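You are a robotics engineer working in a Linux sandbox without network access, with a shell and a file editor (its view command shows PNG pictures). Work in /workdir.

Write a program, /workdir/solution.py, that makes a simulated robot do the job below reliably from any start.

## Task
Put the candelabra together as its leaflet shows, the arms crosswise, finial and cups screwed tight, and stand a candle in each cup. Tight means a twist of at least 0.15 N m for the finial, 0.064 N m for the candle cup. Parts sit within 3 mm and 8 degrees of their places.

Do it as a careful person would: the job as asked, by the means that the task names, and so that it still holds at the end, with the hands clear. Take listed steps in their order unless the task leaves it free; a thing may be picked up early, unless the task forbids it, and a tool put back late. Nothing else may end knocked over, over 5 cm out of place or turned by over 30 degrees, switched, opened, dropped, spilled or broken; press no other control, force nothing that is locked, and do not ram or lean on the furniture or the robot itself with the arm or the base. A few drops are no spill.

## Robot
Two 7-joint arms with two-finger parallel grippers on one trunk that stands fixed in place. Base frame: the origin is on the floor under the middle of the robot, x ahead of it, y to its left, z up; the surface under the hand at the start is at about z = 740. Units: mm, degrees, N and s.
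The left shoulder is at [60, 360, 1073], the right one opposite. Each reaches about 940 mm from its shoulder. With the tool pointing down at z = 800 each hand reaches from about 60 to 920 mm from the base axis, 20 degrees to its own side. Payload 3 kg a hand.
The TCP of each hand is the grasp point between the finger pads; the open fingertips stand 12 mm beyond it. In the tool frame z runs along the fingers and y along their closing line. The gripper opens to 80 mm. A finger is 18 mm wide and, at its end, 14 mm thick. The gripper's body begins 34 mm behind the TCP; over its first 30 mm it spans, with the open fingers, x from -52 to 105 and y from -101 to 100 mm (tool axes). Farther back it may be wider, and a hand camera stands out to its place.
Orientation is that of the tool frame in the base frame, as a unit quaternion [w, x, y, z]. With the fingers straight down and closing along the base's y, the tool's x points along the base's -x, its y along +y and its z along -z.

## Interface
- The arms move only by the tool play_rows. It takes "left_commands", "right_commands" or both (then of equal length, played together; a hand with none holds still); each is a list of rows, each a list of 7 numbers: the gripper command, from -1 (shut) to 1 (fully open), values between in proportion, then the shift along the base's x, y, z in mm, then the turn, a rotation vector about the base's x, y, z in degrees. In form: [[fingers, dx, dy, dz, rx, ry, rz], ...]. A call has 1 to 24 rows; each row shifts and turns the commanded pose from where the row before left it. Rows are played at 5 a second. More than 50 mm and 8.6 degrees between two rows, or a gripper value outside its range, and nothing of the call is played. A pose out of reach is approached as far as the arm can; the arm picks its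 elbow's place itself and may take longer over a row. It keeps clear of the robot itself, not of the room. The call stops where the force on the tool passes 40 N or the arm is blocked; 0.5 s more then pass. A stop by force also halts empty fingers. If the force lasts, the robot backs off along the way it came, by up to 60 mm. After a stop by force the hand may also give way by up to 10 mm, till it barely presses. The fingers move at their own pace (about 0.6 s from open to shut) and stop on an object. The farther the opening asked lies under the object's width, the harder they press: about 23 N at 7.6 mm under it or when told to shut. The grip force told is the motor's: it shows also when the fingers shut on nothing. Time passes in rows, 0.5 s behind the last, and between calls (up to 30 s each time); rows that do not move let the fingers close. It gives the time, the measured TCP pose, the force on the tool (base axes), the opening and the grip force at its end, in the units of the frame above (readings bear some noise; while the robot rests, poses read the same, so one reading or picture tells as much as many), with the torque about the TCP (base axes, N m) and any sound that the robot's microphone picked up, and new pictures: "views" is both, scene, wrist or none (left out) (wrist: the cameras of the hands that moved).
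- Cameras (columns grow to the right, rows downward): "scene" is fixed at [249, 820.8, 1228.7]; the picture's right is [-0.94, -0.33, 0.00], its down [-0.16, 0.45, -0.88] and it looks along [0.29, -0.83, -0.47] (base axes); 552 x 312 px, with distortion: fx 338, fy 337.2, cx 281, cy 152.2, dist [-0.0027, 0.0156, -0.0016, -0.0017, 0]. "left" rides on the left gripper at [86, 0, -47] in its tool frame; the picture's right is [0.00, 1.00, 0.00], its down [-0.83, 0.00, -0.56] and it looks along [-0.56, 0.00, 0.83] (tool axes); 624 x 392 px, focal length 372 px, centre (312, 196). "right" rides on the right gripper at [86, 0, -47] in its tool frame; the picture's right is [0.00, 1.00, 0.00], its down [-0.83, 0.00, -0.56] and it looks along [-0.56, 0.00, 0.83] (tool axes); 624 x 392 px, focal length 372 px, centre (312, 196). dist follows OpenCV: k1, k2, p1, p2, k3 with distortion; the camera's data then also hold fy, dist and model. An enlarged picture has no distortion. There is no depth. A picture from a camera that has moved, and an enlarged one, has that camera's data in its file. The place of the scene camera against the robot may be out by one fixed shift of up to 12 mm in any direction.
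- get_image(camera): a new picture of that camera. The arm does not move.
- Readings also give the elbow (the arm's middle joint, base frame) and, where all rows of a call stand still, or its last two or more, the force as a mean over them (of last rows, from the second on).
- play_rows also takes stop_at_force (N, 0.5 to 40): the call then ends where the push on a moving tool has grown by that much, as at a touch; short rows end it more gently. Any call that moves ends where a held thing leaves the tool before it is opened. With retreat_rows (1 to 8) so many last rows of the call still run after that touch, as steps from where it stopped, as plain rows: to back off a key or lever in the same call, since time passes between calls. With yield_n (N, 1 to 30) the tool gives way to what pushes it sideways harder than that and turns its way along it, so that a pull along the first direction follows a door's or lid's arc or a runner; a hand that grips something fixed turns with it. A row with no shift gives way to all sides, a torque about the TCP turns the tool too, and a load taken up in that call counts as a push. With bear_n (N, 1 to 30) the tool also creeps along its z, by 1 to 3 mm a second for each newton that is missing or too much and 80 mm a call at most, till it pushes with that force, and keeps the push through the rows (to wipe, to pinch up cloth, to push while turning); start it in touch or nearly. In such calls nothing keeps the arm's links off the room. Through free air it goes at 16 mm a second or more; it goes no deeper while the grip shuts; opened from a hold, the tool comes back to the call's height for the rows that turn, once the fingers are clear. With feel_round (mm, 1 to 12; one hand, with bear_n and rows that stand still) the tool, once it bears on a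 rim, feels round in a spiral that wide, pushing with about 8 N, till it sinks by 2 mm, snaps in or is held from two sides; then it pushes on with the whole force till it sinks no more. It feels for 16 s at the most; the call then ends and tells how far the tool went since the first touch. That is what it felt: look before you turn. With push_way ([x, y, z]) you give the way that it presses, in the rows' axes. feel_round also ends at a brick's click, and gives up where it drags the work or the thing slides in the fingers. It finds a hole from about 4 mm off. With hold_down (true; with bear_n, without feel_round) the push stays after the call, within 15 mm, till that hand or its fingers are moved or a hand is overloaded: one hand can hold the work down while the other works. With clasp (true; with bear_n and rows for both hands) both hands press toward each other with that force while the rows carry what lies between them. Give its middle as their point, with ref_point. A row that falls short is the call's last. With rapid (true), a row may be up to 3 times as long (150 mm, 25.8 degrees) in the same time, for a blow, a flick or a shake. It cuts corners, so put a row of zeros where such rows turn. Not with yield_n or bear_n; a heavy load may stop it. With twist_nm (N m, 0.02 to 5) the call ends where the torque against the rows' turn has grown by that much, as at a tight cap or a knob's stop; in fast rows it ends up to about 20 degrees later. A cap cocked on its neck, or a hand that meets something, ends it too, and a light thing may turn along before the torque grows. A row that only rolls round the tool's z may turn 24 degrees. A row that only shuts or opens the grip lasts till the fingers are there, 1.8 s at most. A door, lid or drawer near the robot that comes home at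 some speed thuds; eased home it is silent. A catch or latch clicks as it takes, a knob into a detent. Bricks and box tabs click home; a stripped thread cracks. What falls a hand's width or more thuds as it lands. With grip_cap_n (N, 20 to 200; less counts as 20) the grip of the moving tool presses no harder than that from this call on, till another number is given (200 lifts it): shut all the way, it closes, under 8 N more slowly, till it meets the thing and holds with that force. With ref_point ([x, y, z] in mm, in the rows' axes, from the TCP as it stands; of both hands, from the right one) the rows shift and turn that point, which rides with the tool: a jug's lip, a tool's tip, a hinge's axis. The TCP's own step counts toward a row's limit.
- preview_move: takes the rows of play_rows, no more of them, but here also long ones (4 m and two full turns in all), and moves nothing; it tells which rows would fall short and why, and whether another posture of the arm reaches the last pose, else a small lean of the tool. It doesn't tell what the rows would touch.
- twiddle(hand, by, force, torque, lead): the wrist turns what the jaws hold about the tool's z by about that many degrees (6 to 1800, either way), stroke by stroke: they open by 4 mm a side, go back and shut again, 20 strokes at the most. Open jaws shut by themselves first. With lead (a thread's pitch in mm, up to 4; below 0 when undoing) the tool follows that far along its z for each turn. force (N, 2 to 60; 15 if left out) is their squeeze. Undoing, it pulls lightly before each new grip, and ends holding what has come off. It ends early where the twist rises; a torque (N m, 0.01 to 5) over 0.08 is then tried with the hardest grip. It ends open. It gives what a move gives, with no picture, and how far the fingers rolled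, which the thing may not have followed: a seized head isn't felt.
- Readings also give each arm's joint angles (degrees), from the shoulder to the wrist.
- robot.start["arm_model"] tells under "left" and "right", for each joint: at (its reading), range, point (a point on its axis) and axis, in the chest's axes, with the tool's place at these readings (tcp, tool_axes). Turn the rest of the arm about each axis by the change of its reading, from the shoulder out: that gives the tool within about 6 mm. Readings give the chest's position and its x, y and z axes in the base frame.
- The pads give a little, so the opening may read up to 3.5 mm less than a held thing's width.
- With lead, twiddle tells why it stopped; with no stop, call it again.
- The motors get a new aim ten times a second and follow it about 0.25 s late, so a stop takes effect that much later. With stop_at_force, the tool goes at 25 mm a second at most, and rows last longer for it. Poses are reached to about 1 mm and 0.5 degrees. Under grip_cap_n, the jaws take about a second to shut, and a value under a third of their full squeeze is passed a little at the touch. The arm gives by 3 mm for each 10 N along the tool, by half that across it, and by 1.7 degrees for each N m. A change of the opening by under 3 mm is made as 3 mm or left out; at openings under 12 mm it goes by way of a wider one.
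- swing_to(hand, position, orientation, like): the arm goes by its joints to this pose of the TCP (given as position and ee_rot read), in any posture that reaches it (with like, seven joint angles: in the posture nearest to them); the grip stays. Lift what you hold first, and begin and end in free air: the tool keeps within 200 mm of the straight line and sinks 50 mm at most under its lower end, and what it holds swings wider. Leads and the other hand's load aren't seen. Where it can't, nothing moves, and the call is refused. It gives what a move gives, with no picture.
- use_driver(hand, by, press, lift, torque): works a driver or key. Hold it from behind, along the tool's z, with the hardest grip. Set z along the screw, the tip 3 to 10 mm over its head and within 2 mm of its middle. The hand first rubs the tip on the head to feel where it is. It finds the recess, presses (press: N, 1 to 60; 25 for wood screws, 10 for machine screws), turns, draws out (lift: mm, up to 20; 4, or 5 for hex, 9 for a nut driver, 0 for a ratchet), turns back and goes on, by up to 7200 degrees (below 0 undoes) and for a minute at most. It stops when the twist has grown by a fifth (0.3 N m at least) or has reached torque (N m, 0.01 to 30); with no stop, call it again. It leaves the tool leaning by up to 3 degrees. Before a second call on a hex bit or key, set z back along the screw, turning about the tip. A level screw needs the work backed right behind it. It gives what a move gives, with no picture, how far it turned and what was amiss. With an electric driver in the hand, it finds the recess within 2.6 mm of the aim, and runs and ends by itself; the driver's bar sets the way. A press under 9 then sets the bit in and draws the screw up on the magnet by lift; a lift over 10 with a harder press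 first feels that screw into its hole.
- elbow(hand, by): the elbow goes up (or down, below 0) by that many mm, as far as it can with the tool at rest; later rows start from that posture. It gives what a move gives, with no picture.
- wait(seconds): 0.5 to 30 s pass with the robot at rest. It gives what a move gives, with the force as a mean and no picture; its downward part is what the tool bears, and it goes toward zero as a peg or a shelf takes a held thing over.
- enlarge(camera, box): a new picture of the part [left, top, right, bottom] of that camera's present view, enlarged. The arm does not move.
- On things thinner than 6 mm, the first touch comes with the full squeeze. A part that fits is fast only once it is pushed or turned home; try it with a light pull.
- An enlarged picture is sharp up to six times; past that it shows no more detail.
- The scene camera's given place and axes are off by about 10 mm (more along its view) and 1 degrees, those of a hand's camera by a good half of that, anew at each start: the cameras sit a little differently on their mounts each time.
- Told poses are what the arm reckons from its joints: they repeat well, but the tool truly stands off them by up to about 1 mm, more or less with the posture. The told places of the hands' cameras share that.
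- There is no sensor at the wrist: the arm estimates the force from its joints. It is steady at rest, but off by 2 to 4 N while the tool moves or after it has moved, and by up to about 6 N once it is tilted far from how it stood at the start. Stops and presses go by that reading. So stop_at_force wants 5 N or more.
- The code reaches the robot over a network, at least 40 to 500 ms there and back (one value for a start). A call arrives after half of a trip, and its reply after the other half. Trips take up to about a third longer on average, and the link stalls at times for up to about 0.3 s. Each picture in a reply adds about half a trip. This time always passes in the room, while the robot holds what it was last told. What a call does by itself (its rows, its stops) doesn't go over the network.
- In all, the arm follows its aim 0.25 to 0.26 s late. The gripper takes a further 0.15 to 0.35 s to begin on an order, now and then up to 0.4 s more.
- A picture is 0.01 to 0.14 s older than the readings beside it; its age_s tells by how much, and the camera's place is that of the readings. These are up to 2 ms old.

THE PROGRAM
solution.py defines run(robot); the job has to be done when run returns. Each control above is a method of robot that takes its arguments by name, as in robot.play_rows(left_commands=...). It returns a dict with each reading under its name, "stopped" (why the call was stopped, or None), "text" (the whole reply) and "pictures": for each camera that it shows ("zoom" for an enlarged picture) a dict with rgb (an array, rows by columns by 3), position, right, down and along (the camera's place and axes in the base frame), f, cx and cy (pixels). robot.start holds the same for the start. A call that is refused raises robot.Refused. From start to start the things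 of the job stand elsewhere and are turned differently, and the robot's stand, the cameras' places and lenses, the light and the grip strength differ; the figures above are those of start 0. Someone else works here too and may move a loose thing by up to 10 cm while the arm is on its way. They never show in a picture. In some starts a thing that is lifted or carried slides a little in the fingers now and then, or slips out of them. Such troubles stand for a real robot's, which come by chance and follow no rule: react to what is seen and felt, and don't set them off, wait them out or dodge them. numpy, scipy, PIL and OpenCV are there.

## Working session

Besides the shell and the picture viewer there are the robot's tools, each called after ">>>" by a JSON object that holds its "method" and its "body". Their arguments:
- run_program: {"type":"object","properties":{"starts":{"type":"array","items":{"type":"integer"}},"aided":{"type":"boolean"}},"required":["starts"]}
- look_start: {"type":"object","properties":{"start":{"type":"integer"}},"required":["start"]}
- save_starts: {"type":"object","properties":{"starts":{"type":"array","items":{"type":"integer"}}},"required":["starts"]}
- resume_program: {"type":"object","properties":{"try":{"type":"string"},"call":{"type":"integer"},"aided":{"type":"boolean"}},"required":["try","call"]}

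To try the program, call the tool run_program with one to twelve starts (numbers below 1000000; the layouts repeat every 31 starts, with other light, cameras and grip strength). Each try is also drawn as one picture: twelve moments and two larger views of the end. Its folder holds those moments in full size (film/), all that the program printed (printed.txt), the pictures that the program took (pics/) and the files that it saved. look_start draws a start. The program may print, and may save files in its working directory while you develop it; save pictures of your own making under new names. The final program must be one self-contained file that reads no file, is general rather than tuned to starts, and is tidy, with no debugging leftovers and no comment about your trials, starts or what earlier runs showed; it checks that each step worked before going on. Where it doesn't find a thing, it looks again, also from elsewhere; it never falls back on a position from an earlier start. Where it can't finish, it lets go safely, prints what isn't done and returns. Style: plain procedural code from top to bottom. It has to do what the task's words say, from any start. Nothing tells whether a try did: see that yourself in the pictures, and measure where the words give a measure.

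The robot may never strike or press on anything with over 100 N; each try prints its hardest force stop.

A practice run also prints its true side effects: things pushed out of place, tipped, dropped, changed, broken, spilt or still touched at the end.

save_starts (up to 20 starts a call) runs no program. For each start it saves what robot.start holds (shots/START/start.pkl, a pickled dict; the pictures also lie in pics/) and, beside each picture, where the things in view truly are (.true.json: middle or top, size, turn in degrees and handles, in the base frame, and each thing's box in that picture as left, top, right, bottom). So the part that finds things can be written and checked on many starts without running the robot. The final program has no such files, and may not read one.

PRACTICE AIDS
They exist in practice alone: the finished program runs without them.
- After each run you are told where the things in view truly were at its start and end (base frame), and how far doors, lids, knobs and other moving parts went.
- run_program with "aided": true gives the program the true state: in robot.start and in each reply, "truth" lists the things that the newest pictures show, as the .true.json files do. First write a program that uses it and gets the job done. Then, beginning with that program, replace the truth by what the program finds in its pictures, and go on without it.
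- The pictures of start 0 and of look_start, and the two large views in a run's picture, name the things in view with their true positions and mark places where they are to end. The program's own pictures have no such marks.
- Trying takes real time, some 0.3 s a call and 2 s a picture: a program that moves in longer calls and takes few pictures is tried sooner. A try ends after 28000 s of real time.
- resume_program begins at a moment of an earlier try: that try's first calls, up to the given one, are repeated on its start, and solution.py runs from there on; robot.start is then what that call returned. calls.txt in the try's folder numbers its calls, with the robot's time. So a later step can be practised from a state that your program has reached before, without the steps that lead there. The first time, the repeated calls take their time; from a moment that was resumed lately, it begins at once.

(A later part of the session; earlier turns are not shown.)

>>> {"method": "run_program", "body": {"starts": [157,158,159,161,164,165], "aided": true}}

```text
start 157: the program ran to its end; ended at 1057 s after 647 calls; force stops 0; side effects: cb foot is still touched; picture: runs/053_start157/film.png
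truly, at the start (base frame, mm): candelabra foot middle [501.0, 171.0, 813.0], turned -179.0 degrees; bell cover middle [715.0, -22.0, 758.0], turned -119.0 degrees; long arm middle [697.0, 181.0, 752.0], turned -90.0 degrees; black bead middle [773.0, 359.0, 758.0], turned 75.0 degrees; short arm middle [615.0, 123.0, 751.0], turned -90.0 degrees; collar middle [639.0, 413.0, 746.0], turned 131.0 degrees; votive candle middle [674.0, -173.0, 763.0], turned -31.0 degrees; votive candle middle [540.0, -201.0, 763.0], turned -160.0 degrees; votive candle middle [603.0, -336.0, 763.0], turned 108.0 degrees; votive candle middle [518.0, -409.0, 763.0], turned -28.0 degrees; finial middle [611.0, 273.0, 753.0], turned 123.0 degrees; candle cup middle [570.0, -23.0, 759.0], turned -74.0 degrees; candle cup middle [695.0, -403.0, 759.0], turned -133.0 degrees; candle cup middle [679.0, -478.0, 759.0], turned 93.0 degrees; candle cup middle [586.0, -136.0, 759.0], turned -5.0 degrees
truly, at the end (base frame, mm): candelabra foot middle [581.0, -30.0, 813.0], turned 168.0 degrees; bell cover middle [620.0, 97.0, 759.0], turned -24.0 degrees; long arm middle [697.0, 181.0, 752.0], turned -90.0 degrees; black bead middle [773.0, 359.0, 758.0], turned 75.0 degrees; short arm middle [541.0, 359.0, 751.0], turned -107.0 degrees; collar middle [639.0, 413.0, 746.0], turned 131.0 degrees; votive candle middle [674.0, -173.0, 763.0], turned -31.0 degrees; votive candle middle [540.0, -201.0, 763.0], turned -160.0 degrees; votive candle middle [603.0, -336.0, 763.0], turned 108.0 degrees; votive candle middle [518.0, -409.0, 763.0], turned -28.0 degrees; finial middle [611.0, 273.0, 753.0], turned 123.0 degrees; candle cup middle [400.0, -100.0, 759.0], turned -74.0 degrees; candle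 cup middle [695.0, -403.0, 759.0], turned -133.0 degrees; candle cup middle [679.0, -478.0, 759.0], turned 93.0 degrees; candle cup middle [481.0, -140.0, 759.0], turned -10.0 degrees; candelabra leaflet middle [951.0, -58.0, 873.0], turned -90.0 degrees
setback: the short arm slipped out of the fingers
setback: the bell cover slipped out of the fingers (test)
setback: the bell cover slipped out of the fingers
setback: the bell cover is not in its place
setback: the bell cover slipped out of the fingers
setback: something is in the way of the post
setback: something is in the way of the post
setback: something is in the way of the post
setback: something is in the way of the post
setback: something is in the way of the post
not finished, as something is in the way of the post; not in place: 1 x bell cover, 1 x long arm, 1 x bead, 1 x short arm, 1 x collar, 1 x finial, 4 x cup, 4 x candle
the left hand has stopped: something is in the way of the post

start 158: the program ran to its end; ended at 2399 s after 1744 calls; force stops 0; side effects: none; picture: runs/053_start158/film.png
truly, at the start (base frame, mm): candelabra foot middle [615.0, -89.0, 813.0], turned -78.0 degrees; bell cover middle [769.0, -47.0, 758.0], turned 105.0 degrees; long arm middle [463.0, 307.0, 752.0], turned -8.0 degrees; black bead middle [801.0, 225.0, 758.0], turned 67.0 degrees; short arm middle [640.0, 120.0, 751.0], turned 79.0 degrees; collar middle [432.0, 156.0, 746.0], turned -35.0 degrees; votive candle middle [410.0, -337.0, 763.0], turned -47.0 degrees; votive candle middle [558.0, -450.0, 763.0], turned 24.0 degrees; votive candle middle [463.0, -273.0, 763.0], turned 173.0 degrees; votive candle middle [606.0, -320.0, 763.0], turned -13.0 degrees; finial middle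 [817.0, 368.0, 753.0], turned 51.0 degrees; candle cup middle [460.0, -200.0, 759.0], turned 13.0 degrees; candle cup middle [759.0, -278.0, 759.0], turned -90.0 degrees; candle cup middle [791.0, -472.0, 759.0], turned 13.0 degrees; candle cup middle [743.0, -198.0, 759.0], turned 77.0 degrees
truly, at the end (base frame, mm): candelabra foot middle [551.0, -90.0, 813.0], turned -90.0 degrees; bell cover middle [551.0, -90.0, 778.0], turned -113.0 degrees; long arm middle [544.0, -249.0, 751.0], turned -30.0 degrees; black bead middle [801.0, 225.0, 758.0], turned 67.0 degrees; short arm middle [640.0, 120.0, 751.0], turned 79.0 degrees; collar middle [432.0, 156.0, 746.0], turned -35.0 degrees; votive candle middle [410.0, -337.0, 763.0], turned -47.0 degrees; votive candle middle [558.0, -450.0, 763.0], turned 24.0 degrees; votive candle middle [462.0, -275.0, 763.0], turned 171.0 degrees; votive candle middle [603.0, -325.0, 763.0], turned -17.0 degrees; finial middle [817.0, 368.0, 753.0], turned 51.0 degrees; candle cup middle [474.0, -233.0, 762.0], turned 36.0 degrees; candle cup middle [759.0, -278.0, 759.0], turned -90.0 degrees; candle cup middle [791.0, -472.0, 759.0], turned 13.0 degrees; candle cup middle [743.0, -198.0, 759.0], turned 77.0 degrees
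setback: the bell cover slipped out of the fingers (test)
setback: the bell cover is not in its place
setback: the long arm slipped out of the fingers (test)
setback: the long arm is not in its place
setback: the long arm is not in its place
setback: the long arm is not in its place
setback: the long arm is not in its place
setback: the long arm is not in its place
setback: the long arm is not in its place
setback: the long arm is not in its place
setback: the long arm is not in its place
setback: the long arm is not in its place
not finished, as the long arm is not in its place; not in place: 1 x long arm, 1 x bead, 1 x short arm, 1 x collar, 1 x finial, 4 x cup, 4 x candle

start 159: the program ran to its end; ended at 484 s after 289 calls; force stops 0; side effects: cb foot is still touched; picture: runs/053_start159/film.png
truly, at the start (base frame, mm): candelabra foot middle [792.0, -81.0, 813.0], turned 101.0 degrees; bell cover middle [810.0, 152.0, 758.0], turned -56.0 degrees; long arm middle [534.0, -29.0, 752.0], turned 106.0 degrees; black bead middle [669.0, -61.0, 758.0], turned 52.0 degrees; short arm middle [687.0, 108.0, 751.0], turned -100.0 degrees; collar middle [803.0, 243.0, 746.0], turned 169.0 degrees; votive candle middle [626.0, -258.0, 763.0], turned 118.0 degrees; votive candle middle [690.0, -408.0, 763.0], turned -20.0 degrees; votive candle middle [549.0, -473.0, 763.0], turned 48.0 degrees; votive candle middle [751.0, -234.0, 763.0], turned -102.0 degrees; finial middle [481.0, 196.0, 753.0], turned -12.0 degrees; candle cup middle [766.0, 41.0, 759.0], turned 94.0 degrees; candle cup middle [791.0, -404.0, 759.0], turned 56.0 degrees; candle cup middle [780.0, -305.0, 759.0], turned -55.0 degrees; candle cup middle [489.0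, -202.0, 759.0], turned 163.0 degrees
truly, at the end (base frame, mm): candelabra foot middle [443.0, -69.0, 830.0], turned 160.0 degrees; bell cover middle [810.0, 152.0, 758.0], turned -56.0 degrees; long arm middle [400.0, -180.0, 752.0], turned 106.0 degrees; black bead middle [669.0, -61.0, 758.0], turned 52.0 degrees; short arm middle [687.0, 108.0, 751.0], turned -100.0 degrees; collar middle [803.0, 243.0, 746.0], turned 169.0 degrees; votive candle middle [626.0, -258.0, 763.0], turned 118.0 degrees; votive candle middle [690.0, -408.0, 763.0], turned -20.0 degrees; votive candle middle [751.0, -234.0, 763.0], turned -102.0 degrees; finial middle [481.0, 196.0, 753.0], turned -12.0 degrees; candle cup middle [766.0, 41.0, 759.0], turned 94.0 degrees; candle cup middle [521.0, -241.0, 759.0], turned 162.0 degrees
setback: something is in the way of the post
setback: something is in the way of the post
setback: something is in the way of the post
setback: something is in the way of the post
setback: something is in the way of the post
setback: something is in the way of the post
setback: something is in the way of the post
setback: something is in the way of the post
setback: something is in the way of the post
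setback: something is in the way of the post
not finished, as something is in the way of the post; not in place: 1 x bell cover, 1 x long arm, 1 x bead, 1 x short arm, 1 x collar, 1 x finial, 4 x cup, 4 x candle
the right hand has stopped: something is in the way of the post

start 161: the program ran to its end; ended at 1886 s after 1307 calls; force stops 0; side effects: cb bell on the floor; picture: runs/053_start161/film.png
truly, at the start (base frame, mm): candelabra foot middle [796.0, -29.0, 813.0], turned -76.0 degrees; bell cover middle [736.0, 334.0, 758.0], turned 113.0 degrees; long arm middle [829.0, 234.0, 752.0], turned -98.0 degrees; black bead middle [596.0, -28.0, 758.0], turned -170.0 degrees; short arm middle [634.0, 359.0, 751.0], turned 99.0 degrees; collar middle [506.0, 26.0, 746.0], turned -21.0 degrees; votive candle middle [782.0, -440.0, 763.0], turned -157.0 degrees; votive candle middle [683.0, -276.0, 763.0], turned -22.0 degrees; votive candle middle [537.0, -209.0, 763.0], turned -161.0 degrees; votive candle middle [796.0, -335.0, 763.0], turned -92.0 degrees; finial middle [672.0, 46.0, 753.0], turned -53.0 degrees; candle cup middle [747.0, -220.0, 759.0], turned 94.0 degrees; candle cup middle [488.0, -280.0, 759.0], turned -145.0 degrees; candle cup middle [667.0, -109.0, 759.0], turned 67.0 degrees; candle cup middle [816.0, -227.0, 759.0], turned 129.0 degrees
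truly, at the end (base frame, mm): candelabra foot middle [489.0, 119.0, 813.0], turned -90.0 degrees; long arm middle [829.0, 234.0, 752.0], turned -98.0 degrees; black bead middle [596.0, -28.0, 758.0], turned -170.0 degrees; short arm middle [634.0, 359.0, 751.0], turned 99.0 degrees; collar middle [440.0, -40.0, 746.0], turned -21.0 degrees; votive candle middle [782.0, -440.0, 763.0], turned -157.0 degrees; votive candle middle [683.0, -276.0, 763.0], turned -22.0 degrees; votive candle middle [537.0, -209.0, 763.0], turned -161.0 degrees; votive candle middle [796.0, -335.0, 763.0], turned -92.0 degrees; finial middle [672.0, 46.0, 753.0], turned -53.0 degrees; candle cup middle [747.0, -220.0, 759.0], turned 94.0 degrees; candle cup middle [488.0, -280.0, 759.0], turned -145.0 degrees; candle cup middle [667.0, -109.0, 759.0], turned 67.0 degrees; candle cup middle [816.0, -227.0, 759.0], turned 129.0 degrees
setback: the bell cover is not where it was seen
setback: the bell cover slipped out of the fingers (test)
setback: the bell cover is not in its place
setback: the bell cover is not in its place
setback: the bell cover is not in its place
setback: the bell cover is not in its place
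setback: the bell cover is not in its place
setback: the bell cover is not in its place
setback: the bell cover is not in its place
setback: the bell cover is not in its place
not finished, as the bell cover is not in its place; not in place: 1 x bell cover, 1 x long arm, 1 x bead, 1 x short arm, 1 x collar, 1 x finial, 4 x cup, 4 x candle

start 164: the program ran to its end; ended at 2358 s after 1587 calls; force stops 0; side effects: none; picture: runs/053_start164/film.png
truly, at the start (base frame, mm): candelabra foot middle [576.0, -145.0, 813.0], turned -18.0 degrees; bell cover middle [631.0, 309.0, 758.0], turned 102.0 degrees; long arm middle [390.0, 228.0, 752.0], turned -97.0 degrees; black bead middle [824.0, 239.0, 758.0], turned 70.0 degrees; short arm middle [688.0, 54.0, 751.0], turned 86.0 degrees; collar middle [783.0, 112.0, 746.0], turned 117.0 degrees; votive candle middle [787.0, -215.0, 763.0], turned 58.0 degrees; votive candle middle [623.0, -264.0, 763.0], turned -80.0 degrees; votive candle middle [590.0, -335.0, 763.0], turned 31.0 degrees; votive candle middle [758.0, -43.0, 763.0], turned 130.0 degrees; finial middle [657.0, 196.0, 753.0], turned -29.0 degrees; candle cup middle [378.0, -233.0, 759.0], turned -178.0 degrees; candle cup middle [840.0, -427.0, 759.0], turned 103.0 degrees; candle cup middle [539.0, 14.0, 759.0], turned -21.0 degrees; candle cup middle [746.0, -537.0, 759.0], turned 15.0 degrees
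truly, at the end (base frame, mm): candelabra foot middle [549.0, -122.0, 813.0], turned 0.0 degrees; bell cover middle [550.0, -122.0, 778.0], turned 30.0 degrees; long arm middle [547.0, -260.0, 751.0], turned -169.0 degrees; black bead middle [824.0, 239.0, 758.0], turned 70.0 degrees; short arm middle [688.0, 54.0, 751.0], turned 86.0 degrees; collar middle [783.0, 112.0, 746.0], turned 117.0 degrees; votive candle middle [787.0, -215.0, 763.0], turned 58.0 degrees; votive candle middle [623.0, -300.0, 763.0], turned -101.0 degrees; votive candle middle [590.0, -335.0, 763.0], turned 31.0 degrees; votive candle middle [758.0, -43.0, 763.0], turned 130.0 degrees; finial middle [657.0, 196.0, 753.0], turned -29.0 degrees; candle cup middle [378.0, -233.0, 759.0], turned -178.0 degrees; candle cup middle [840.0, -427.0, 759.0], turned 103.0 degrees; candle cup middle [540.0, 59.0, 759.0], turned -21.0 degrees; candle cup middle [746.0, -537.0, 759.0], turned 15.0 degrees
setback: the bell cover slipped out of the fingers (test)
setback: the bell cover is not in its place
setback: the long arm slipped out of the fingers (test)
setback: the long arm is not in its place
setback: the long arm is not in its place
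setback: the long arm is not in its place
setback: the long arm is not in its place
setback: the long arm is not in its place
setback: the long arm is not in its place
setback: the long arm is not in its place
setback: the long arm is not in its place
setback: the long arm is not in its place
not finished, as the long arm is not in its place; not in place: 1 x long arm, 1 x bead, 1 x short arm, 1 x collar, 1 x finial, 4 x cup, 4 x candle

start 165: the program ran to its end; ended at 2179 s after 1428 calls; force stops 0; side effects: none; picture: runs/053_start165/film.png
truly, at the start (base frame, mm): candelabra foot middle [613.0, -17.0, 813.0], turned -114.0 degrees; bell cover middle [466.0, 106.0, 758.0], turned 11.0 degrees; long arm middle [781.0, 164.0, 752.0], turned 71.0 degrees; black bead middle [827.0, 338.0, 758.0], turned -27.0 degrees; short arm middle [643.0, 253.0, 751.0], turned -88.0 degrees; collar middle [555.0, 216.0, 746.0], turned -103.0 degrees; votive candle middle [509.0, -405.0, 763.0], turned 125.0 degrees; votive candle middle [778.0, -330.0, 763.0], turned -2.0 degrees; votive candle middle [695.0, -463.0, 763.0], turned 86.0 degrees; votive candle middle [468.0, -107.0, 763.0], turned -177.0 degrees; finial middle [722.0, 422.0, 753.0], turned -26.0 degrees; candle cup middle [623.0, -261.0, 759.0], turned -91.0 degrees; candle cup middle [862.0, -353.0, 759.0], turned 13.0 degrees; candle cup middle [514.0, -309.0, 759.0], turned 28.0 degrees; candle cup middle [705.0, -221.0, 759.0], turned -108.0 degrees; candelabra leaflet middle [954.0, -40.0, 873.0], turned -90.0 degrees
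truly, at the end (base frame, mm): candelabra foot middle [613.0, -17.0, 813.0], turned -114.0 degrees; bell cover middle [613.0, -17.0, 778.0], turned -175.0 degrees; long arm middle [670.0, 114.0, 751.0], turned -24.0 degrees; black bead middle [827.0, 338.0, 758.0], turned -27.0 degrees; short arm middle [643.0, 253.0, 751.0], turned -88.0 degrees; collar middle [555.0, 216.0, 746.0], turned -103.0 degrees; votive candle middle [509.0, -405.0, 763.0], turned 125.0 degrees; votive candle middle [778.0, -330.0, 763.0], turned -2.0 degrees; votive candle middle [695.0, -463.0, 763.0], turned 86.0 degrees; votive candle middle [471.0, -109.0, 763.0], turned -174.0 degrees; finial middle [722.0, 422.0, 753.0], turned -26.0 degrees; candle cup middle [623.0, -261.0, 759.0], turned -91.0 degrees; candle cup middle [862.0, -353.0, 759.0], turned 13.0 degrees; candle cup middle [514.0, -309.0, 759.0], turned 28.0 degrees; candle cup middle [705.0, -221.0, 759.0], turned -108.0 degrees
setback: the bell cover slipped out of the fingers (test)
setback: the bell cover is not in its place
setback: the long arm slipped out of the fingers (test)
setback: the long arm is not in its place
setback: the long arm slipped out of the fingers (test)
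setback: the long arm is not in its place
setback: the long arm is not in its place
setback: the long arm is not in its place
setback: the long arm is not in its place
setback: the long arm is not in its place
setback: the long arm is not in its place
setback: the long arm is not in its place
not finished, as the long arm is not in its place; not in place: 1 x long arm, 1 x bead, 1 x short arm, 1 x collar, 1 x finial, 4 x cup, 4 x candle
```

```bash
cd /workdir; diff <(cat src_old8/[a-y]_*.py) <(cat src/[a-y]_*.py)
```

```text
153a154,165
> def upright(kind, pose):
>     """Whether a thing stands as it will on the candelabra; an arm does not if one end lies on something."""
>     return tilt(pose) < (4 if kind in SPAN else 20)
> 
> 
> def floor_under(kind, pose):
>     """The height of the table, or of the foot's top for a round brass part that has fallen onto it."""
>     posts = [thing for thing in state["things"] if thing["kind"] == "post" and kind in TILTS and kind not in MATERIAL]
>     on_foot = any(np.linalg.norm((middle(kind, pose) - post["pose"][:3, 3])[:2]) < 60 for post in posts)
>     return TABLE + HEIGHT["foot"] * on_foot
> 
> 
155,156c167,169
<     """The pose raised or lowered till the thing touches the table."""
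<     return shifted(pose, UP * (TABLE - apply(pose, CORNERS["foot" if kind == "post" else kind])[:, 2].min()))
---
>     """The pose raised or lowered till the thing touches what is under it."""
>     lowest = apply(pose, CORNERS["foot" if kind == "post" else kind])[:, 2].min()
>     return shifted(pose, UP * (floor_under(kind, pose) - lowest))
370,371c383,384
<     lying = 45 < tilt(pose) < 150
<     return [30, 30, None, 0, 0, 20 * (lying or kind in SPAN or kind in ("post", "leaflet"))]
---
>     lying, lean = 45 < tilt(pose) < 150, 15 * (kind in SPAN and not upright(kind, pose))
>     return [30, 30, None, lean, lean, 20 * (lying or kind in SPAN or kind in ("post", "leaflet"))]
374c387
< def masked(view, *subjects):
---
> def masked(view, *subjects, spared=()):
388c401
<         if not backdrop and not among(thing, subjects):
---
>         if not backdrop and not among(thing, (*subjects, *spared)):
709a723,724
>     if kind in SPAN and upset:
>         return [(yaw, lean) for lean in range(-40, 41, 10)]
713a729,735
> def extent(view, patch):
>     """Where a patch of the picture lies over the table: its middle, how far it spreads lengthwise, and which way."""
>     spots = ground_point(view, np.argwhere(patch)[:, ::-1], TABLE + 14)[:, :2]
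>     spread, axes = np.linalg.eigh(np.cov(spots.T))
>     return spots.mean(0), np.sqrt(spread[1]), heading(axes[:, 1])
> 
> 
724,725c746
<         spots = ground_point(view, np.argwhere(patch)[:, ::-1], TABLE + 14)[:, :2]
<         centre = spots.mean(0)
---
>         centre, spread, lengthwise = extent(view, patch)
728d748
<         spread, axes = np.linalg.eigh(np.cov(spots.T))
731c751
<             if (kind in SPAN) != (spread[1] > 36 ** 2):
---
>             if (kind in SPAN) != (spread > 36):
733,735c753,755
<             for yaw, lean in rests(kind, heading(axes[:, 1]), upset):
<                 pose = resting(kind, centre, yaw, lean)
<                 for _ in range(2):
---
>             for yaw, lean in rests(kind, lengthwise, upset):
>                 pose, propped = resting(kind, centre, yaw, lean), kind in SPAN and lean != 0
>                 for _ in range(2 + propped):
738c758
<                     if overlap < 0.2:
---
>                     if overlap < (0.03 if propped else 0.2):
740,741c760,762
<                     drawn = ground_point(view, np.argwhere(cover)[:, ::-1], TABLE + 14)[:, :2]
<                     pose = shifted(pose, [*centre - drawn.mean(0), 0])
---
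>                     drawn, _, drawn_way = extent(view, cover)
>                     swivel = wrap(lengthwise - drawn_way, 180) * propped
>                     pose = grounded(kind, nudged(pose, [*centre - drawn, 0, 0, 0, swivel], np.zeros(3)))
803c824,826
<     views = [masked(view) for view in views]
---
>     spared = [thing for thing in state["things"] if thing["kind"] == "foot" or thing.get("doubtful")]
>     for_brass = [masked(view, spared=spared) for view in views]
>     for_others = [masked(view) for view in views]
805,807c828,830
<     for view in views:
<         guesses = brass_guesses(view, [kind for kind in wanted if kind not in MATERIAL], upset)
<         guesses += [guess for kind in wanted if kind in MATERIAL for guess in plain_guesses(view, kind, upset)]
---
>     for brass_view, other_view in zip(for_brass, for_others):
>         guesses = brass_guesses(brass_view, [kind for kind in wanted if kind not in MATERIAL], upset)
>         guesses += [guess for kind in wanted if kind in MATERIAL for guess in plain_guesses(other_view, kind, upset)]
808a832
>             view = other_view if kind in MATERIAL else brass_view
816c840,844
<             candidates.append((*agreement(views, kind, pose, 3 + state["doubt"]), kind))
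---
>             views = for_others if kind in MATERIAL else for_brass
>             score, pose = agreement(views, kind, pose, 3 + state["doubt"])
>             if kind in SPAN and not upright(kind, pose):
>                 pose = fit(views, kind, pose, table_slack(kind, pose), 12)[0]
>             candidates.append((score, settled(kind, pose) if upright(kind, pose) else pose, kind))
821a850
>         beneath = things_of("leaflet") + (spared if floor_under(kind, pose) > TABLE else [])
823c852
<                     if thing["kind"] != "leaflet")
---
>                     if thing["pose"][2, 3] < TABLE + 50 and not among(thing, beneath))
964,965c993,994
<     upright = turning(tool_axes(tool_yaw(start)), tool_axes(tool_yaw(goal)))
<     return sorted([(price, stops) for stops in plain] + [(40, stops) for stops in upright], key=lambda entry: entry[0])
---
>     downward = turning(tool_axes(tool_yaw(start)), tool_axes(tool_yaw(goal)))
>     return sorted([(price, stops) for stops in plain] + [(40, stops) for stops in downward], key=lambda entry: entry[0])
1143c1172
<     if choices and among(thing, in_the_way(here)):
---
>     if choices and among(thing, in_the_way(here)) and floor_under(thing["kind"], thing["pose"]) == TABLE:
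1151c1180,1181
<     upright, lying = tilt(pose) < 20, 20 <= tilt(pose) < 160
---
>     standing, lying = tilt(pose) < 20, 20 <= tilt(pose) < 160
>     lowest = TABLE + (1.5 if floor_under(kind, pose) == TABLE else HEIGHT["foot"] + 5)
1162c1192
<         height = GRASP[kind][1 if upright and pitch == 0 else 2] if upright or lying else HEIGHT[kind] / 2
---
>         height = GRASP[kind][1 if standing and pitch == 0 else 2] if standing or lying else HEIGHT[kind] / 2
1164c1194
<         point[2] = max(point[2], TABLE + 1.5 + 12 * np.cos(np.radians(pitch)) + 9 * np.sin(np.radians(abs(pitch))))
---
>         point[2] = max(point[2], lowest + 12 * np.cos(np.radians(pitch)) + 9 * np.sin(np.radians(abs(pitch))))
1166c1196
<         if upright and kind in ("cup", "candle") and abs(pitch) == 45:
---
>         if standing and kind in ("cup", "candle") and abs(pitch) == 45:
1204a1235,1242
> def gripped(thing, grasp):
>     """A thing's pose once the fingers have shut on it: they square up an arm."""
>     if thing["kind"] not in SPAN:
>         return thing["pose"]
>     yaw, lean, _ = Rotation.from_matrix(thing["pose"][:3, :3]).as_euler("ZYX", degrees=True)
>     return make_pose(thing["pose"][:3, 3], turn(UP * (yaw + wrap(tool_yaw(grasp) - yaw, 180))) @ turn([0, lean, 0]))
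> 
> 
1207,1208c1245,1246
<     axis = thing["pose"][:3, 2]
<     if tilt(thing["pose"]) > 160:
---
>     pose = gripped(thing, grasp)
>     if tilt(pose) > 160:
1210,1211c1248,1249
<     lean = SAFE_LEAN.get(thing["kind"], 0) * (tilt(thing["pose"]) > 45)
<     return turn(unit(np.cross(axis, UP)) * (tilt(thing["pose"]) - lean))
---
>     lean = SAFE_LEAN.get(thing["kind"], 0) * (tilt(pose) > 45)
>     return turn(unit(np.cross(pose[:3, 2], UP)) * (tilt(pose) - lean))
1219c1257
<     kind, grip = thing["kind"], inverse(grasp) @ thing["pose"]
---
>     kind, grip = thing["kind"], inverse(grasp) @ gripped(thing, grasp)
1232c1270
<         axes = turn(UP * yaw) @ rotation @ thing["pose"][:3, :3]
---
>         axes = turn(UP * yaw) @ rotation @ (grasp @ grip)[:3, :3]
1278c1316
<     """Ways to hold an arm by a stud, or a toppled part however it lies, as (tool pose, width)."""
---
>     """Ways to hold an arm by a stud, or a fallen part however it lies, as (tool pose, width)."""
1284,1285c1322,1324
<     point[2] = max(point[2], TABLE + 17)
<     pitches = (0, 45, -30, -45, -60) if tilt(pose) > 20 else ()
---
>     on_foot = floor_under(kind, pose) > TABLE
>     point[2] = max(point[2], TABLE + (HEIGHT["foot"] + 21 if on_foot else 17))
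>     pitches = (0, 45, -30, -45, -60) if tilt(pose) > 20 or on_foot else ()
1310c1349
<         thing["pose"] = shifted(pose, step)
---
>         thing["pose"] = grounded(kind, shifted(pose, step))
1312c1351
<                  and good_grasps(thing, (0,) if kind not in SPAN else (0, 30, -30)))
---
>                  and good_grasps(thing, (0, 30, -30) if kind in (*SPAN, "bell cover") else (0,)))
1628c1667
<     """Takes a thing from the table and lifts it a little. The fingers centre it, and square up an arm."""
---
>     """Takes a thing from the table and lifts it a little. The fingers centre it."""
1631,1633c1670
<     if thing["kind"] in SPAN:
<         skew = wrap(tool_yaw(tool) - heading(thing["pose"][:3, 0]), 180)
<         update(thing, thing["pose"] @ make_pose(0, turn(UP * skew)))
---
>     update(thing, gripped(thing, tool))
1691a1729
>         raised = floor_under(thing["kind"], thing["pose"]) - TABLE
1692a1731,1732
>         if raised:
>             feel(hand, -UP * raised, 2)
1731c1771
<             for hand, grasp, opening in good_grasps(thing, (0,), hands) if tilt(thing["pose"]) < 20 else ():
---
>             for hand, grasp, opening in good_grasps(thing, (0,), hands) if upright(kind, thing["pose"]) else ():
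1825c1865
<     A thing that slips out right above its place may fall into it, so it is looked for there first.
---
>     A thing that slips out near its place may fall into it, so it is looked for there first.
1833c1873
<         if np.linalg.norm((measured(hand) - base["pose"] @ offset)[:2, 3]) < 40:
---
>         if np.linalg.norm((measured(hand) - base["pose"] @ offset)[:2, 3]) < 90:
```

```bash
cd /workdir; grep -vE 'reply' runs/053_start159/log.txt | cut -c1-220 | head -40; echo ......; grep -E 'DROP|LANDED|PRINT|found|gone' runs/053_start158/log.txt | cut -c1-220 | head -30
```

```text
#4 t6 elbow -12.70 -0.50 0.50
#14 t17 elbow 15.70 0.80 0.80
#23 t28 elbow 10.30 1.80 1.80
#29 t36 elbow -9.70 -0.40 0.49
#31 t38 elbow -10.70 -0.80 0.88
#35 t42 elbow -11.40 -0.20 0.28
#43 t51 elbow 15.40 1.20 1.20
#52 t62 elbow 10.60 2.40 2.42
#58 t70 elbow -9.60 0.10 0.26
#60 t72 elbow -10.00 -0.50 0.65
#64 t76 elbow -11.20 -1.50 1.56
#64 t76    fit post 0.94 [-0.4, 0.4, 0.0] <792.0,-81.3,740.0 y3.7 t0.0>
#64 t76 surveyed {}
#64 t76 site <520.0,30.0,740.0 y0.0 t0.0>
#64 t76 shift long arm right <534.5,-29.6,740.0 y106.3 t0.0> <400.0,-180.0,740.0 y106.3 t0.0>
#66 t106 elbow 12.10 12.00 12.00
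#68 t109 elbow 14.10 1.30 1.45
#70 t110    fit long arm 0.97 [0.3, 0.4, 0.0] <534.8,-29.2,740.0 y106.3 t0.0>
#75 t119 width long arm right 24.90 35.80 [106.3, -0.1, 0.1]
#79 t124    grip long arm [0.79, 0.73, 0.72, 0.72, 0.73] [0.2, -0.3, 0.3] free 0.91 [-2.6, -0.5, 4.2] 4.38
#82 t131 set down long arm -1.00
#84 t134 shift post right <792.0,-81.3,740.0 y3.7 t0.0> <520.0,30.0,740.0 y90.0 t0.0>
#90 t143 elbow 22.90 14.00 2.55
#91 t144 elbow 14.00 2.30 2.30
#93 t145    fit post 0.95 [0.3, 0.6, 0.0] <792.3,-80.7,740.0 y7.0 t0.0>
#98 t153 width post right 10.10 36.00 [97.0, 44.9, -0.2]
#101 t158 elbow -12.70 -0.30 0.30
#104 t164 elbow 14.90 2.60 2.60
#106 t167 elbow 8.70 3.00 3.00
#108 t168    grip post [0.0, 0.0, 0.0, 0.0, 0.0] [0.0, 0.0, 0.0] free 0.35 [13.7, 10.2, 11.4] 13.24
#110 t172 set down post 16.10
#110 t172 PRINT setback: something is in the way of the post
#115 t182 elbow -16.60 0.40 0.40
#121 t190    gone cup <489.5,-201.7,740.0 y64.1 t0.0>
#121 t190    found cup <521.3,-240.7,740.0 y134.0 t0.0> {'cup': 1}
#124 t198 elbow 16.30 4.30 4.30
#127 t201    grip post [0.0, 0.0, 0.0, 0.0, 0.0] [0.0, 0.0, 0.0] free 0.00 [0.5, 4.7, 1.4] 6.14
#129 t205 set down post 17.00
#129 t205 PRINT setback: something is in the way of the post
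#134 t215 elbow -12.40 1.00 1.00
......
#142 t207 DROP bell cover [49.3, 42.4, 219.9] 0.00
#142 t207 PRINT setback: the bell cover slipped out of the fingers (test)
#152 t222    found {}
#152 t222 LANDED bell cover ['r194 a13 z0 tilt0', 'r116 a34 z-21 tilt113'] missing {}
#163 t236 PRINT setback: the bell cover is not in its place
#173 t251    found bell cover <691.7,-32.0,766.5 y162.6 t113.0> {'bell cover': 1}
#301 t440    found bell cover <539.9,140.2,740.0 y169.3 t0.0> {'bell cover': 1}
#352 t518 DROP long arm [0.6, -65.6, 195.5] 0.00
#352 t518 PRINT setback: the long arm slipped out of the fingers (test)
#361 t529    gone cup <459.6,-200.7,740.0 y70.2 t0.0>
#361 t529    gone candle <606.5,-320.3,740.0 y0.0 t0.0>
#361 t529    found candle <603.6,-326.1,740.0 y0.0 t0.0> {'cup': 1, 'candle': 1}
#429 t621    found {'cup': 1}
#487 t695    found {'cup': 1}
#487 t695    found {'cup': 1}
#487 t695 LANDED long arm ['r159 a-92 z-10 tilt156'] missing {'cup': 1}
#501 t715 PRINT setback: the long arm is not in its place
#509 t728    found {'long arm': 1, 'cup': 1}
#579 t821    found {'long arm': 1, 'cup': 1}
#639 t900    found {'long arm': 1, 'cup': 1}
#639 t900    found {'long arm': 1, 'cup': 1}
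#653 t923 PRINT setback: the long arm is not in its place
#661 t936    found {'long arm': 1, 'cup': 1}
#733 t1032    found {'long arm': 1, 'cup': 1}
#795 t1112    found {'long arm': 1, 'cup': 1}
#795 t1112    found cup <645.1,-301.9,750.2 y176.1 t57.0> {'long arm': 1, 'cup': 1}
#811 t1138 PRINT setback: the long arm is not in its place
#819 t1151    gone cup <645.1,-301.9,750.2 y176.1 t57.0>
#819 t1151    found {'long arm': 1, 'cup': 1}
#891 t1246    found {'long arm': 1, 'cup': 1}
```

```bash
cd /workdir; sed -n '/^#84 /,/^#130 /p' runs/053_start159/log.txt | cut -c1-330; echo; awk '$1>=93 && $1<=131' runs/053_start159/joints.txt | cut -c1-200; ls runs/053_start159/pics | head -40; for r in 049 051 052; do echo == $r; grep -E 'post' runs/${r}_start159/log.txt 2>/dev/null | cut -c1-200 | head -8; done
```

```text
#84 t134 shift post right <792.0,-81.3,740.0 y3.7 t0.0> <520.0,30.0,740.0 y90.0 t0.0>
#90 t143 elbow 22.90 14.00 2.55
#91 t144 elbow 14.00 2.30 2.30
#93 t145    fit post 0.95 [0.3, 0.6, 0.0] <792.3,-80.7,740.0 y7.0 t0.0>
#98 t153 width post right 10.10 36.00 [97.0, 44.9, -0.2]
#101 t158 elbow -12.70 -0.30 0.30
#104 t164 elbow 14.90 2.60 2.60
#106 t167 elbow 8.70 3.00 3.00
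#108 t168    grip post [0.0, 0.0, 0.0, 0.0, 0.0] [0.0, 0.0, 0.0] free 0.35 [13.7, 10.2, 11.4] 13.24
#110 t169    reply ["stopped in row 11 (right hand): the force on the tool changed by as much as was asked; the commanded pose now lies on the row's line, as far along as the tool got"]
#110 t172 set down post 16.10
#110 t172 PRINT setback: something is in the way of the post
#115 t182 elbow -16.60 0.40 0.40
#121 t190    gone cup <489.5,-201.7,740.0 y64.1 t0.0>
#121 t190    found cup <521.3,-240.7,740.0 y134.0 t0.0> {'cup': 1}
#124 t198 elbow 16.30 4.30 4.30
#127 t201    grip post [0.0, 0.0, 0.0, 0.0, 0.0] [0.0, 0.0, 0.0] free 0.00 [0.5, 4.7, 1.4] 6.14
#129 t202    reply ["stopped in row 11 (right hand): the force on the tool changed by as much as was asked; the commanded pose now lies on the row's line, as far along as the tool got"]
#129 t205 set down post 17.00
#129 t205 PRINT setback: something is in the way of the post
#134 t215 elbow -12.40 1.00 1.00
#140 t223    found {}
#143 t231 elbow 10.30 1.80 1.80
#146 t234    grip post [0.0, 0.0, 0.0, 0.0, 0.0] [0.0, -0.1, -0.1] free 0.00 [2.5, -3.5, -0.4] 6.70
#148 t235    reply ["stopped in row 11 (right hand): the force on the tool changed by as much as was asked; the commanded pose now lies on the row's line, as far along as the tool got"]
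#148 t238 set down post 17.50
#148 t238 PRINT setback: something is in the way of the post
#158 t254    found {}
#163 t265    grip post [0.0, 0.0, 0.0, 0.0, 0.0] [0.0, 0.0, 0.0] free 0.00 [8.0, -0.6, -2.8] 12.04
#165 t266    reply ["stopped in row 11 (right hand): the force on the tool changed by as much as was asked; the commanded pose now lies on the row's line, as far along as the tool got"]
#165 t268 set down post 18.30
#165 t268 PRINT setback: something is in the way of the post
#175 t285    found {}
#178 t294 elbow 9.80 2.80 2.80
#181 t297    grip post [0.0, 0.0, 0.0, 0.0, 0.0] [0.0, 0.0, 0.0] free 0.00 [3.8, -4.4, 1.7] 11.16
#183 t298    reply ["stopped in row 10 (right hand): the force on the tool changed by as much as was asked; the commanded pose now lies on the row's line, as far along as the tool got"]
#183 t300 set down post 18.80
#183 t300 PRINT setback: something is in the way of the post
#188 t311 elbow -8.10 -0.80 0.80
#194 t319    found {}
#197 t327 elbow 9.10 4.70 4.70
#200 t330    grip post [0.0, 0.0, 0.0, 0.0, 0.0] [-0.0, -0.0, 0.2] free 0.19 [7.3, 10.4, 1.2] 9.26
#202 t331    reply ["stopped in row 10 (right hand): the force on the tool changed by as much as was asked; the commanded pose now lies on the row's line, as far along as the tool got"]
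#202 t334 set down post 19.90
#202 t334 PRINT setback: something is in the way of the post
#208 t347 elbow -9.60 -9.70 9.70
#211 t349 elbow -9.70 -9.70 9.70
#213 t353 elbow -8.60 0.40 0.41
#215 t354    found {}
#220 t364    grip post [0.0, 0.0, 0.0, 0.0, 0.0] [0.0, 0.0, 0.0] free 0.20 [6.3, 10.0, 1.1] 10.46
#222 t366    reply ["stopped in row 10 (right hand): the force on the tool changed by as much as was asked; the commanded pose now lies on the row's line, as far along as the tool got"]
#222 t368 set down post 20.10
#222 t368 PRINT setback: something is in the way of the post
#224 t372 elbow 8.30 1.80 1.80
#229 t382 elbow 8.60 2.60 2.60
#234 t387    gone long arm <400.8,-179.8,740.0 y106.3 t0.0>
#234 t387    found {'long arm': 1}
#239 t397    grip post [0.0, 0.0, 0.0, 0.0, 0.0] [0.0, 0.0, 0.0] free 0.00 [8.5, -11.9, -1.8] 13.57
#241 t398    reply ["stopped in row 10 (right hand): the force on the tool changed by as much as was asked; the commanded pose now lies on the row's line, as far along as the tool got"]
#241 t401 set down post 22.00
#241 t401 PRINT setback: something is in the way of the post
#251 t417    found {'long arm': 1}
#256 t428    grip post [0.0, 0.0, 0.0, 0.0, 0.0] [-0.0, 0.0, -1.0] free 0.35 [12.3, 10.6, 7.8] 18.49
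#258 t429    reply ["stopped in row 10 (right hand): the force on the tool changed by as much as was asked; the commanded pose now lies on the row's line, as far along as the tool got"]
#258 t431 set down post 22.70
#258 t431 PRINT setback: something is in the way of the post
#264 t445 elbow -9.30 -9.30 9.37
#267 t447 elbow -9.30 -9.30 9.37
#269 t451 elbow -8.30 0.70 0.81
#271 t452    found {'long arm': 1}
#273 t458 elbow 9.10 4.10 4.10
#276 t463 elbow 9.90 2.80 2.80
#278 t464    grip post [0.0, 0.0, 0.0, 0.0, 0.0] [0.0, 0.1, -0.9] free 0.18 [7.1, 10.8, -2.4] 10.19
#280 t466    reply ["stopped in row 10 (right hand): the force on the tool changed by as much as was asked; the commanded pose now lies on the row's line, as far along as the tool got"]
#280 t468 set down post 22.60
#280 t468 PRINT setback: something is in the way of the post
#280 t468 PRINT not finished, as something is in the way of the post; not in place: 1 x bell cover, 1 x long arm, 1 x bead, 1 x short arm, 1 x collar, 1 x finial, 4 x cup, 4 x candle
#287 t480    grip post [0.0, 0.0, 0.0, 0.0, 0.0] [0.0, 0.0, 0.0] free 0.00 [8.0, -9.1, -9.1] 14.74
#289 t481    reply ["stopped in row 10 (right hand): the force on the tool changed by as much as was asked; the commanded pose now lies on the row's line, as far along as the tool got"]
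#289 t484 set down post 23.00
#289 t484 PRINT the right hand has stopped: something is in the way of the post

94 play_ r 146 [796.4, -116.0, 890.4] [97.0, 44.9, -0.2] e [363, -314, 1185] j [8, 55, 3, 66, 48, 66, -111] F [-1.8, -1.7, 0.7] 0.01 w 33.9
95 play_ r 147 [796.4, -116.1, 890.4] [97.0, 44.9, -0.2] e [363, -314, 1186] j [8, 55, 3, 66, 48, 66, -111] F [-1.7, -1.7, 0.8] 0.02 w 33.9
96 play_ r 148 [797.4, -115.7, 890.4] [97.0, 44.9, -0.2] e [364, -314, 1184] j [8, 56, 3, 65, 48, 66, -111] F [-2.5, -2.7, 1.2] -0.1 w 33.9
97 play_ r 152 [793.4, -80.5, 855.3] [97.0, 44.9, -0.2] e [368, -299, 1162] j [10, 60, 4, 63, 48, 63, -110] F [-0.8, -2.9, 1.0] 0.02 w 33.9
98 play_ r 153 [793.1, -80.7, 854.7] [96.9, 45.0, -0.0] e [369, -299, 1161] j [10, 60, 4, 63, 48, 63, -110] F [-4.4, -2.4, 1.0] -0.07 w 10.1
99 play_ r 154 [792.4, -80.4, 885.1] [97.0, 45.0, -0.1] e [363, -301, 1179] j [10, 56, 4, 65, 48, 64, -109] F [-0.6, -1.7, -8.2] -0.06 w 10.1
100 play_ r 157 [679.2, -34.6, 931.7] [96.8, 7.8, 0.2] e [266, -228, 1290] j [37, 34, -13, 92, 18, 54, -81] F [-1.2, -2.2, -7.4] -0.05 w 10.1
101 swing r 158 [679.2, -34.3, 933.4] [96.9, 7.6, 0.0] e [277, -252, 1292] j [26, 33, 0, 92, 9, 52, -76] F [-1.8, -1.5, -7.9] 0.08 w 10.1
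102 play_ r 160 [656.4, -24.7, 933.4] [144.1, 0.1, 0.1] e [272, -254, 1298] j [24, 32, 6, 94, -4, 54, -113] F [0.7, 0.7, -6.7] 0.03 w 10.1
103 play_ r 162 [599.7, -2.1, 932.9] [179.8, 18.4, 0.0] e [288, -258, 1283] j [19, 36, 15, 87, 1, 74, -148] F [1.1, -0.1, -7.2] 0.08 w 10.1
104 swing r 164 [599.7, -2.0, 933.4] [179.9, 18.6, 0.1] e [276, -237, 1284] j [29, 35, 3, 86, 8, 75, -152] F [0.0, 0.0, -6.4] 0.06 w 10.1
105 play_ r 166 [520.4, 30.4, 917.1] [179.9, 44.6, -0.1] e [305, -226, 1243] j [26, 44, 9, 77, 18, 97, -149] F [1.1, -1.1, -6.4] 0.16 w 10.1
106 swing r 167 [520.4, 29.6, 917.1] [179.9, 44.6, -0.1] e [298, -216, 1244] j [30, 44, 3, 77, 21, 98, -151] F [0.9, -1.6, -7.5] 0.01 w 10.1
109 play_ r 169 [520.1, 30.0, 915.2] [179.9, 44.6, -0.1] e [299, -216, 1243] j [30, 44, 3, 77, 21, 98, -151] F [0.7, -1.2, -6.8] 0.02 w 10.1
110 play_ r 172 [519.9, 30.2, 871.3] [179.8, 44.6, -0.0] e [308, -211, 1225] j [30, 48, 4, 77, 20, 94, -152] F [0.3, -0.9, -5.6] 0.16 w 10.1
111 play_ r 174 [519.8, 30.4, 901.0] [179.9, 44.6, -0.1] e [302, -216, 1238] j [30, 45, 4, 77, 20, 96, -151] F [0.2, -0.8, -9.7] -0.04 w 10.1
112 play_ r 176 [498.6, 30.4, 933.2] [179.8, 7.6, 0.1] e [199, -245, 1345] j [39, 19, 2, 113, 5, 54, -143] F [0.3, -1.6, -7.1] 0.02 w 10.1
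113 play_ r 178 [494.4, 30.0, 932.9] [132.2, 0.2, -0.2] e [177, -242, 1354] j [48, 16, -7, 119, 3, 45, -92] F [-0.9, -2.1, -6.4] -0.05 w 10.1
114 play_ r 181 [494.7, 30.5, 932.8] [60.3, -0.1, -0.1] e [168, -231, 1353] j [58, 17, -17, 119, 6, 45, -23] F [1.2, -1.5, -7.6] -0.05 w 10.1
115 swing r 182 [495.4, 29.9, 932.5] [60.0, -0.3, 0.0] e [185, -249, 1353] j [42, 16, 0, 119, 0, 45, -18] F [-0.3, -1.5, -7.6] -0.02 w 10.1
116 play_ r 185 [470.1, 30.1, 1020.2] [-0.0, 0.2, 0.1] e [141, -279, 1379] j [49, 6, -5, 119, 0, 55, 43] F [1.4, -2.3, -7.2] -0.02 w 10.1
119 play_ r 189 [520.7, 30.4, 1020.3] [69.8, 0.1, 0.2] e [172, -264, 1364] j [41, 12, -1, 110, 0, 57, -30] F [0.4, -0.2, -6.1] 0.01 w 10.1
122 play_ r 195 [520.5, 30.1, 933.2] [140.5, 0.0, 0.3] e [206, -252, 1345] j [33, 19, 8, 114, -4, 47, -98] F [2.0, -0.6, -6.8] -0.06 w 10.1
123 play_ r 197 [520.3, 30.0, 933.2] [179.6, 14.7, 0.2] e [241, -257, 1324] j [23, 25, 16, 104, 2, 63, -142] F [0.4, 0.6, -8.6] 0.16 w 10.1
124 swing r 198 [519.5, 30.2, 933.4] [179.7, 14.9, 0.1] e [228, -239, 1326] j [34, 25, 4, 104, 8, 64, -146] F [1.8, -0.3, -7.7] 0.03 w 10.1
125 play_ r 200 [520.3, 30.3, 916.6] [180.4, 45.0, -0.4] e [303, -222, 1241] j [28, 44, 6, 76, 19, 98, -150] F [-0.5, -0.5, -7.6] 0.07 w 10.1
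128 play_ r 202 [520.2, 30.4, 915.5] [180.4, 45.0, -0.4] e [303, -222, 1241] j [28, 44, 6, 76, 19, 98, -150] F [-1.0, 0.0, -7.6] 0.19 w 10.1
129 play_ r 205 [520.1, 30.2, 872.5] [180.2, 45.0, -0.2] e [312, -217, 1224] j [28, 48, 7, 77, 18, 94, -151] F [-0.7, -0.8, -7.0] 0.13 w 10.1
130 play_ r 207 [520.1, 29.7, 901.9] [180.4, 45.0, -0.4] e [307, -222, 1236] j [27, 46, 7, 77, 18, 96, -150] F [1.3, -0.1, -9.6] 0.01 w 10.1
131 play_ r 209 [499.4, 30.0, 933.1] [180.2, 8.3, -0.0] e [204, -248, 1344] j [35, 19, 5, 113, 4, 54, -142] F [-0.4, -0.6, -6.3] -0.01 w 10.1
000_left.json
000_left.png
000_right.json
000_right.png
000_scene.json
000_scene.png
010_left.json
010_left.png
014_left.json
014_left.png
019_left.json
019_left.png
024_left.json
024_left.png
031_left.json
031_left.png
039_left.json
039_left.png
045_right.json
045_right.png
049_right.json
049_right.png
054_right.json
054_right.png
059_right.json
059_right.png
066_right.json
066_right.png
074_right.json
074_right.png
085_right.json
085_right.png
096_right.json
096_right.png
107_right.json
107_right.png
112_right.json
112_right.png
130_right.json
130_right.png
== 049
== 051
#64 t76    fit post 0.92 [-0.7, 0.2, 0.0] <792.1,-81.1,740.0 y7.9 t0.0>
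#84 t127 shift post right <792.1,-81.1,740.0 y7.9 t0.0> <520.0,30.0,740.0 y0.0 t0.0>
#89 t136    fit post 0.97 [-0.3, 1.3, 0.0] <791.8,-79.8,740.0 y8.6 t0.0>
#94 t144 width post right 10.10 35.90 [188.6, -15.0, -0.0]
#98 t150    grip post [0.68, 0.68, 0.68, 0.68, 0.12] [0.0, -0.5, -1.8] free 0.82 [0.4, -0.8, -2.5] 1.52
#101 t157 set down post -1.20
#129 t195    fit post 0.94 [0.2, -0.7, 0.0] <520.1,28.9,740.0 y-1.2 t0.0>
#154 t227    fit post 0.70 [0.6, 0.1, 0.0] <520.5,28.9,740.0 y3.7 t0.0>
== 052
#64 t76    fit post 0.91 [-0.5, 0.5, 0.0] <792.0,-80.7,740.0 y4.3 t0.0>
#84 t122 shift post right <792.0,-80.7,740.0 y4.3 t0.0> <520.0,30.0,740.0 y-0.0 t0.0>
#89 t131    fit post 0.94 [-0.6, 0.5, 0.0] <791.4,-80.2,740.0 y8.9 t0.0>
#94 t138 width post right 10.10 35.90 [188.9, -15.0, 0.1]
#98 t144    grip post [0.66, 0.66, 0.66, 0.66, 0.66] [0.3, -0.1, -1.2] free 0.84 [1.3, -0.3, -2.1] 1.83
#101 t151 set down post -1.90
#130 t190    fit post 0.91 [0.4, -0.8, 0.0] <520.8,29.7,740.0 y-1.8 t0.0>
#155 t221    fit post 0.76 [0.1, 0.1, 0.0] <520.9,29.8,740.0 y1.0 t0.0>
```

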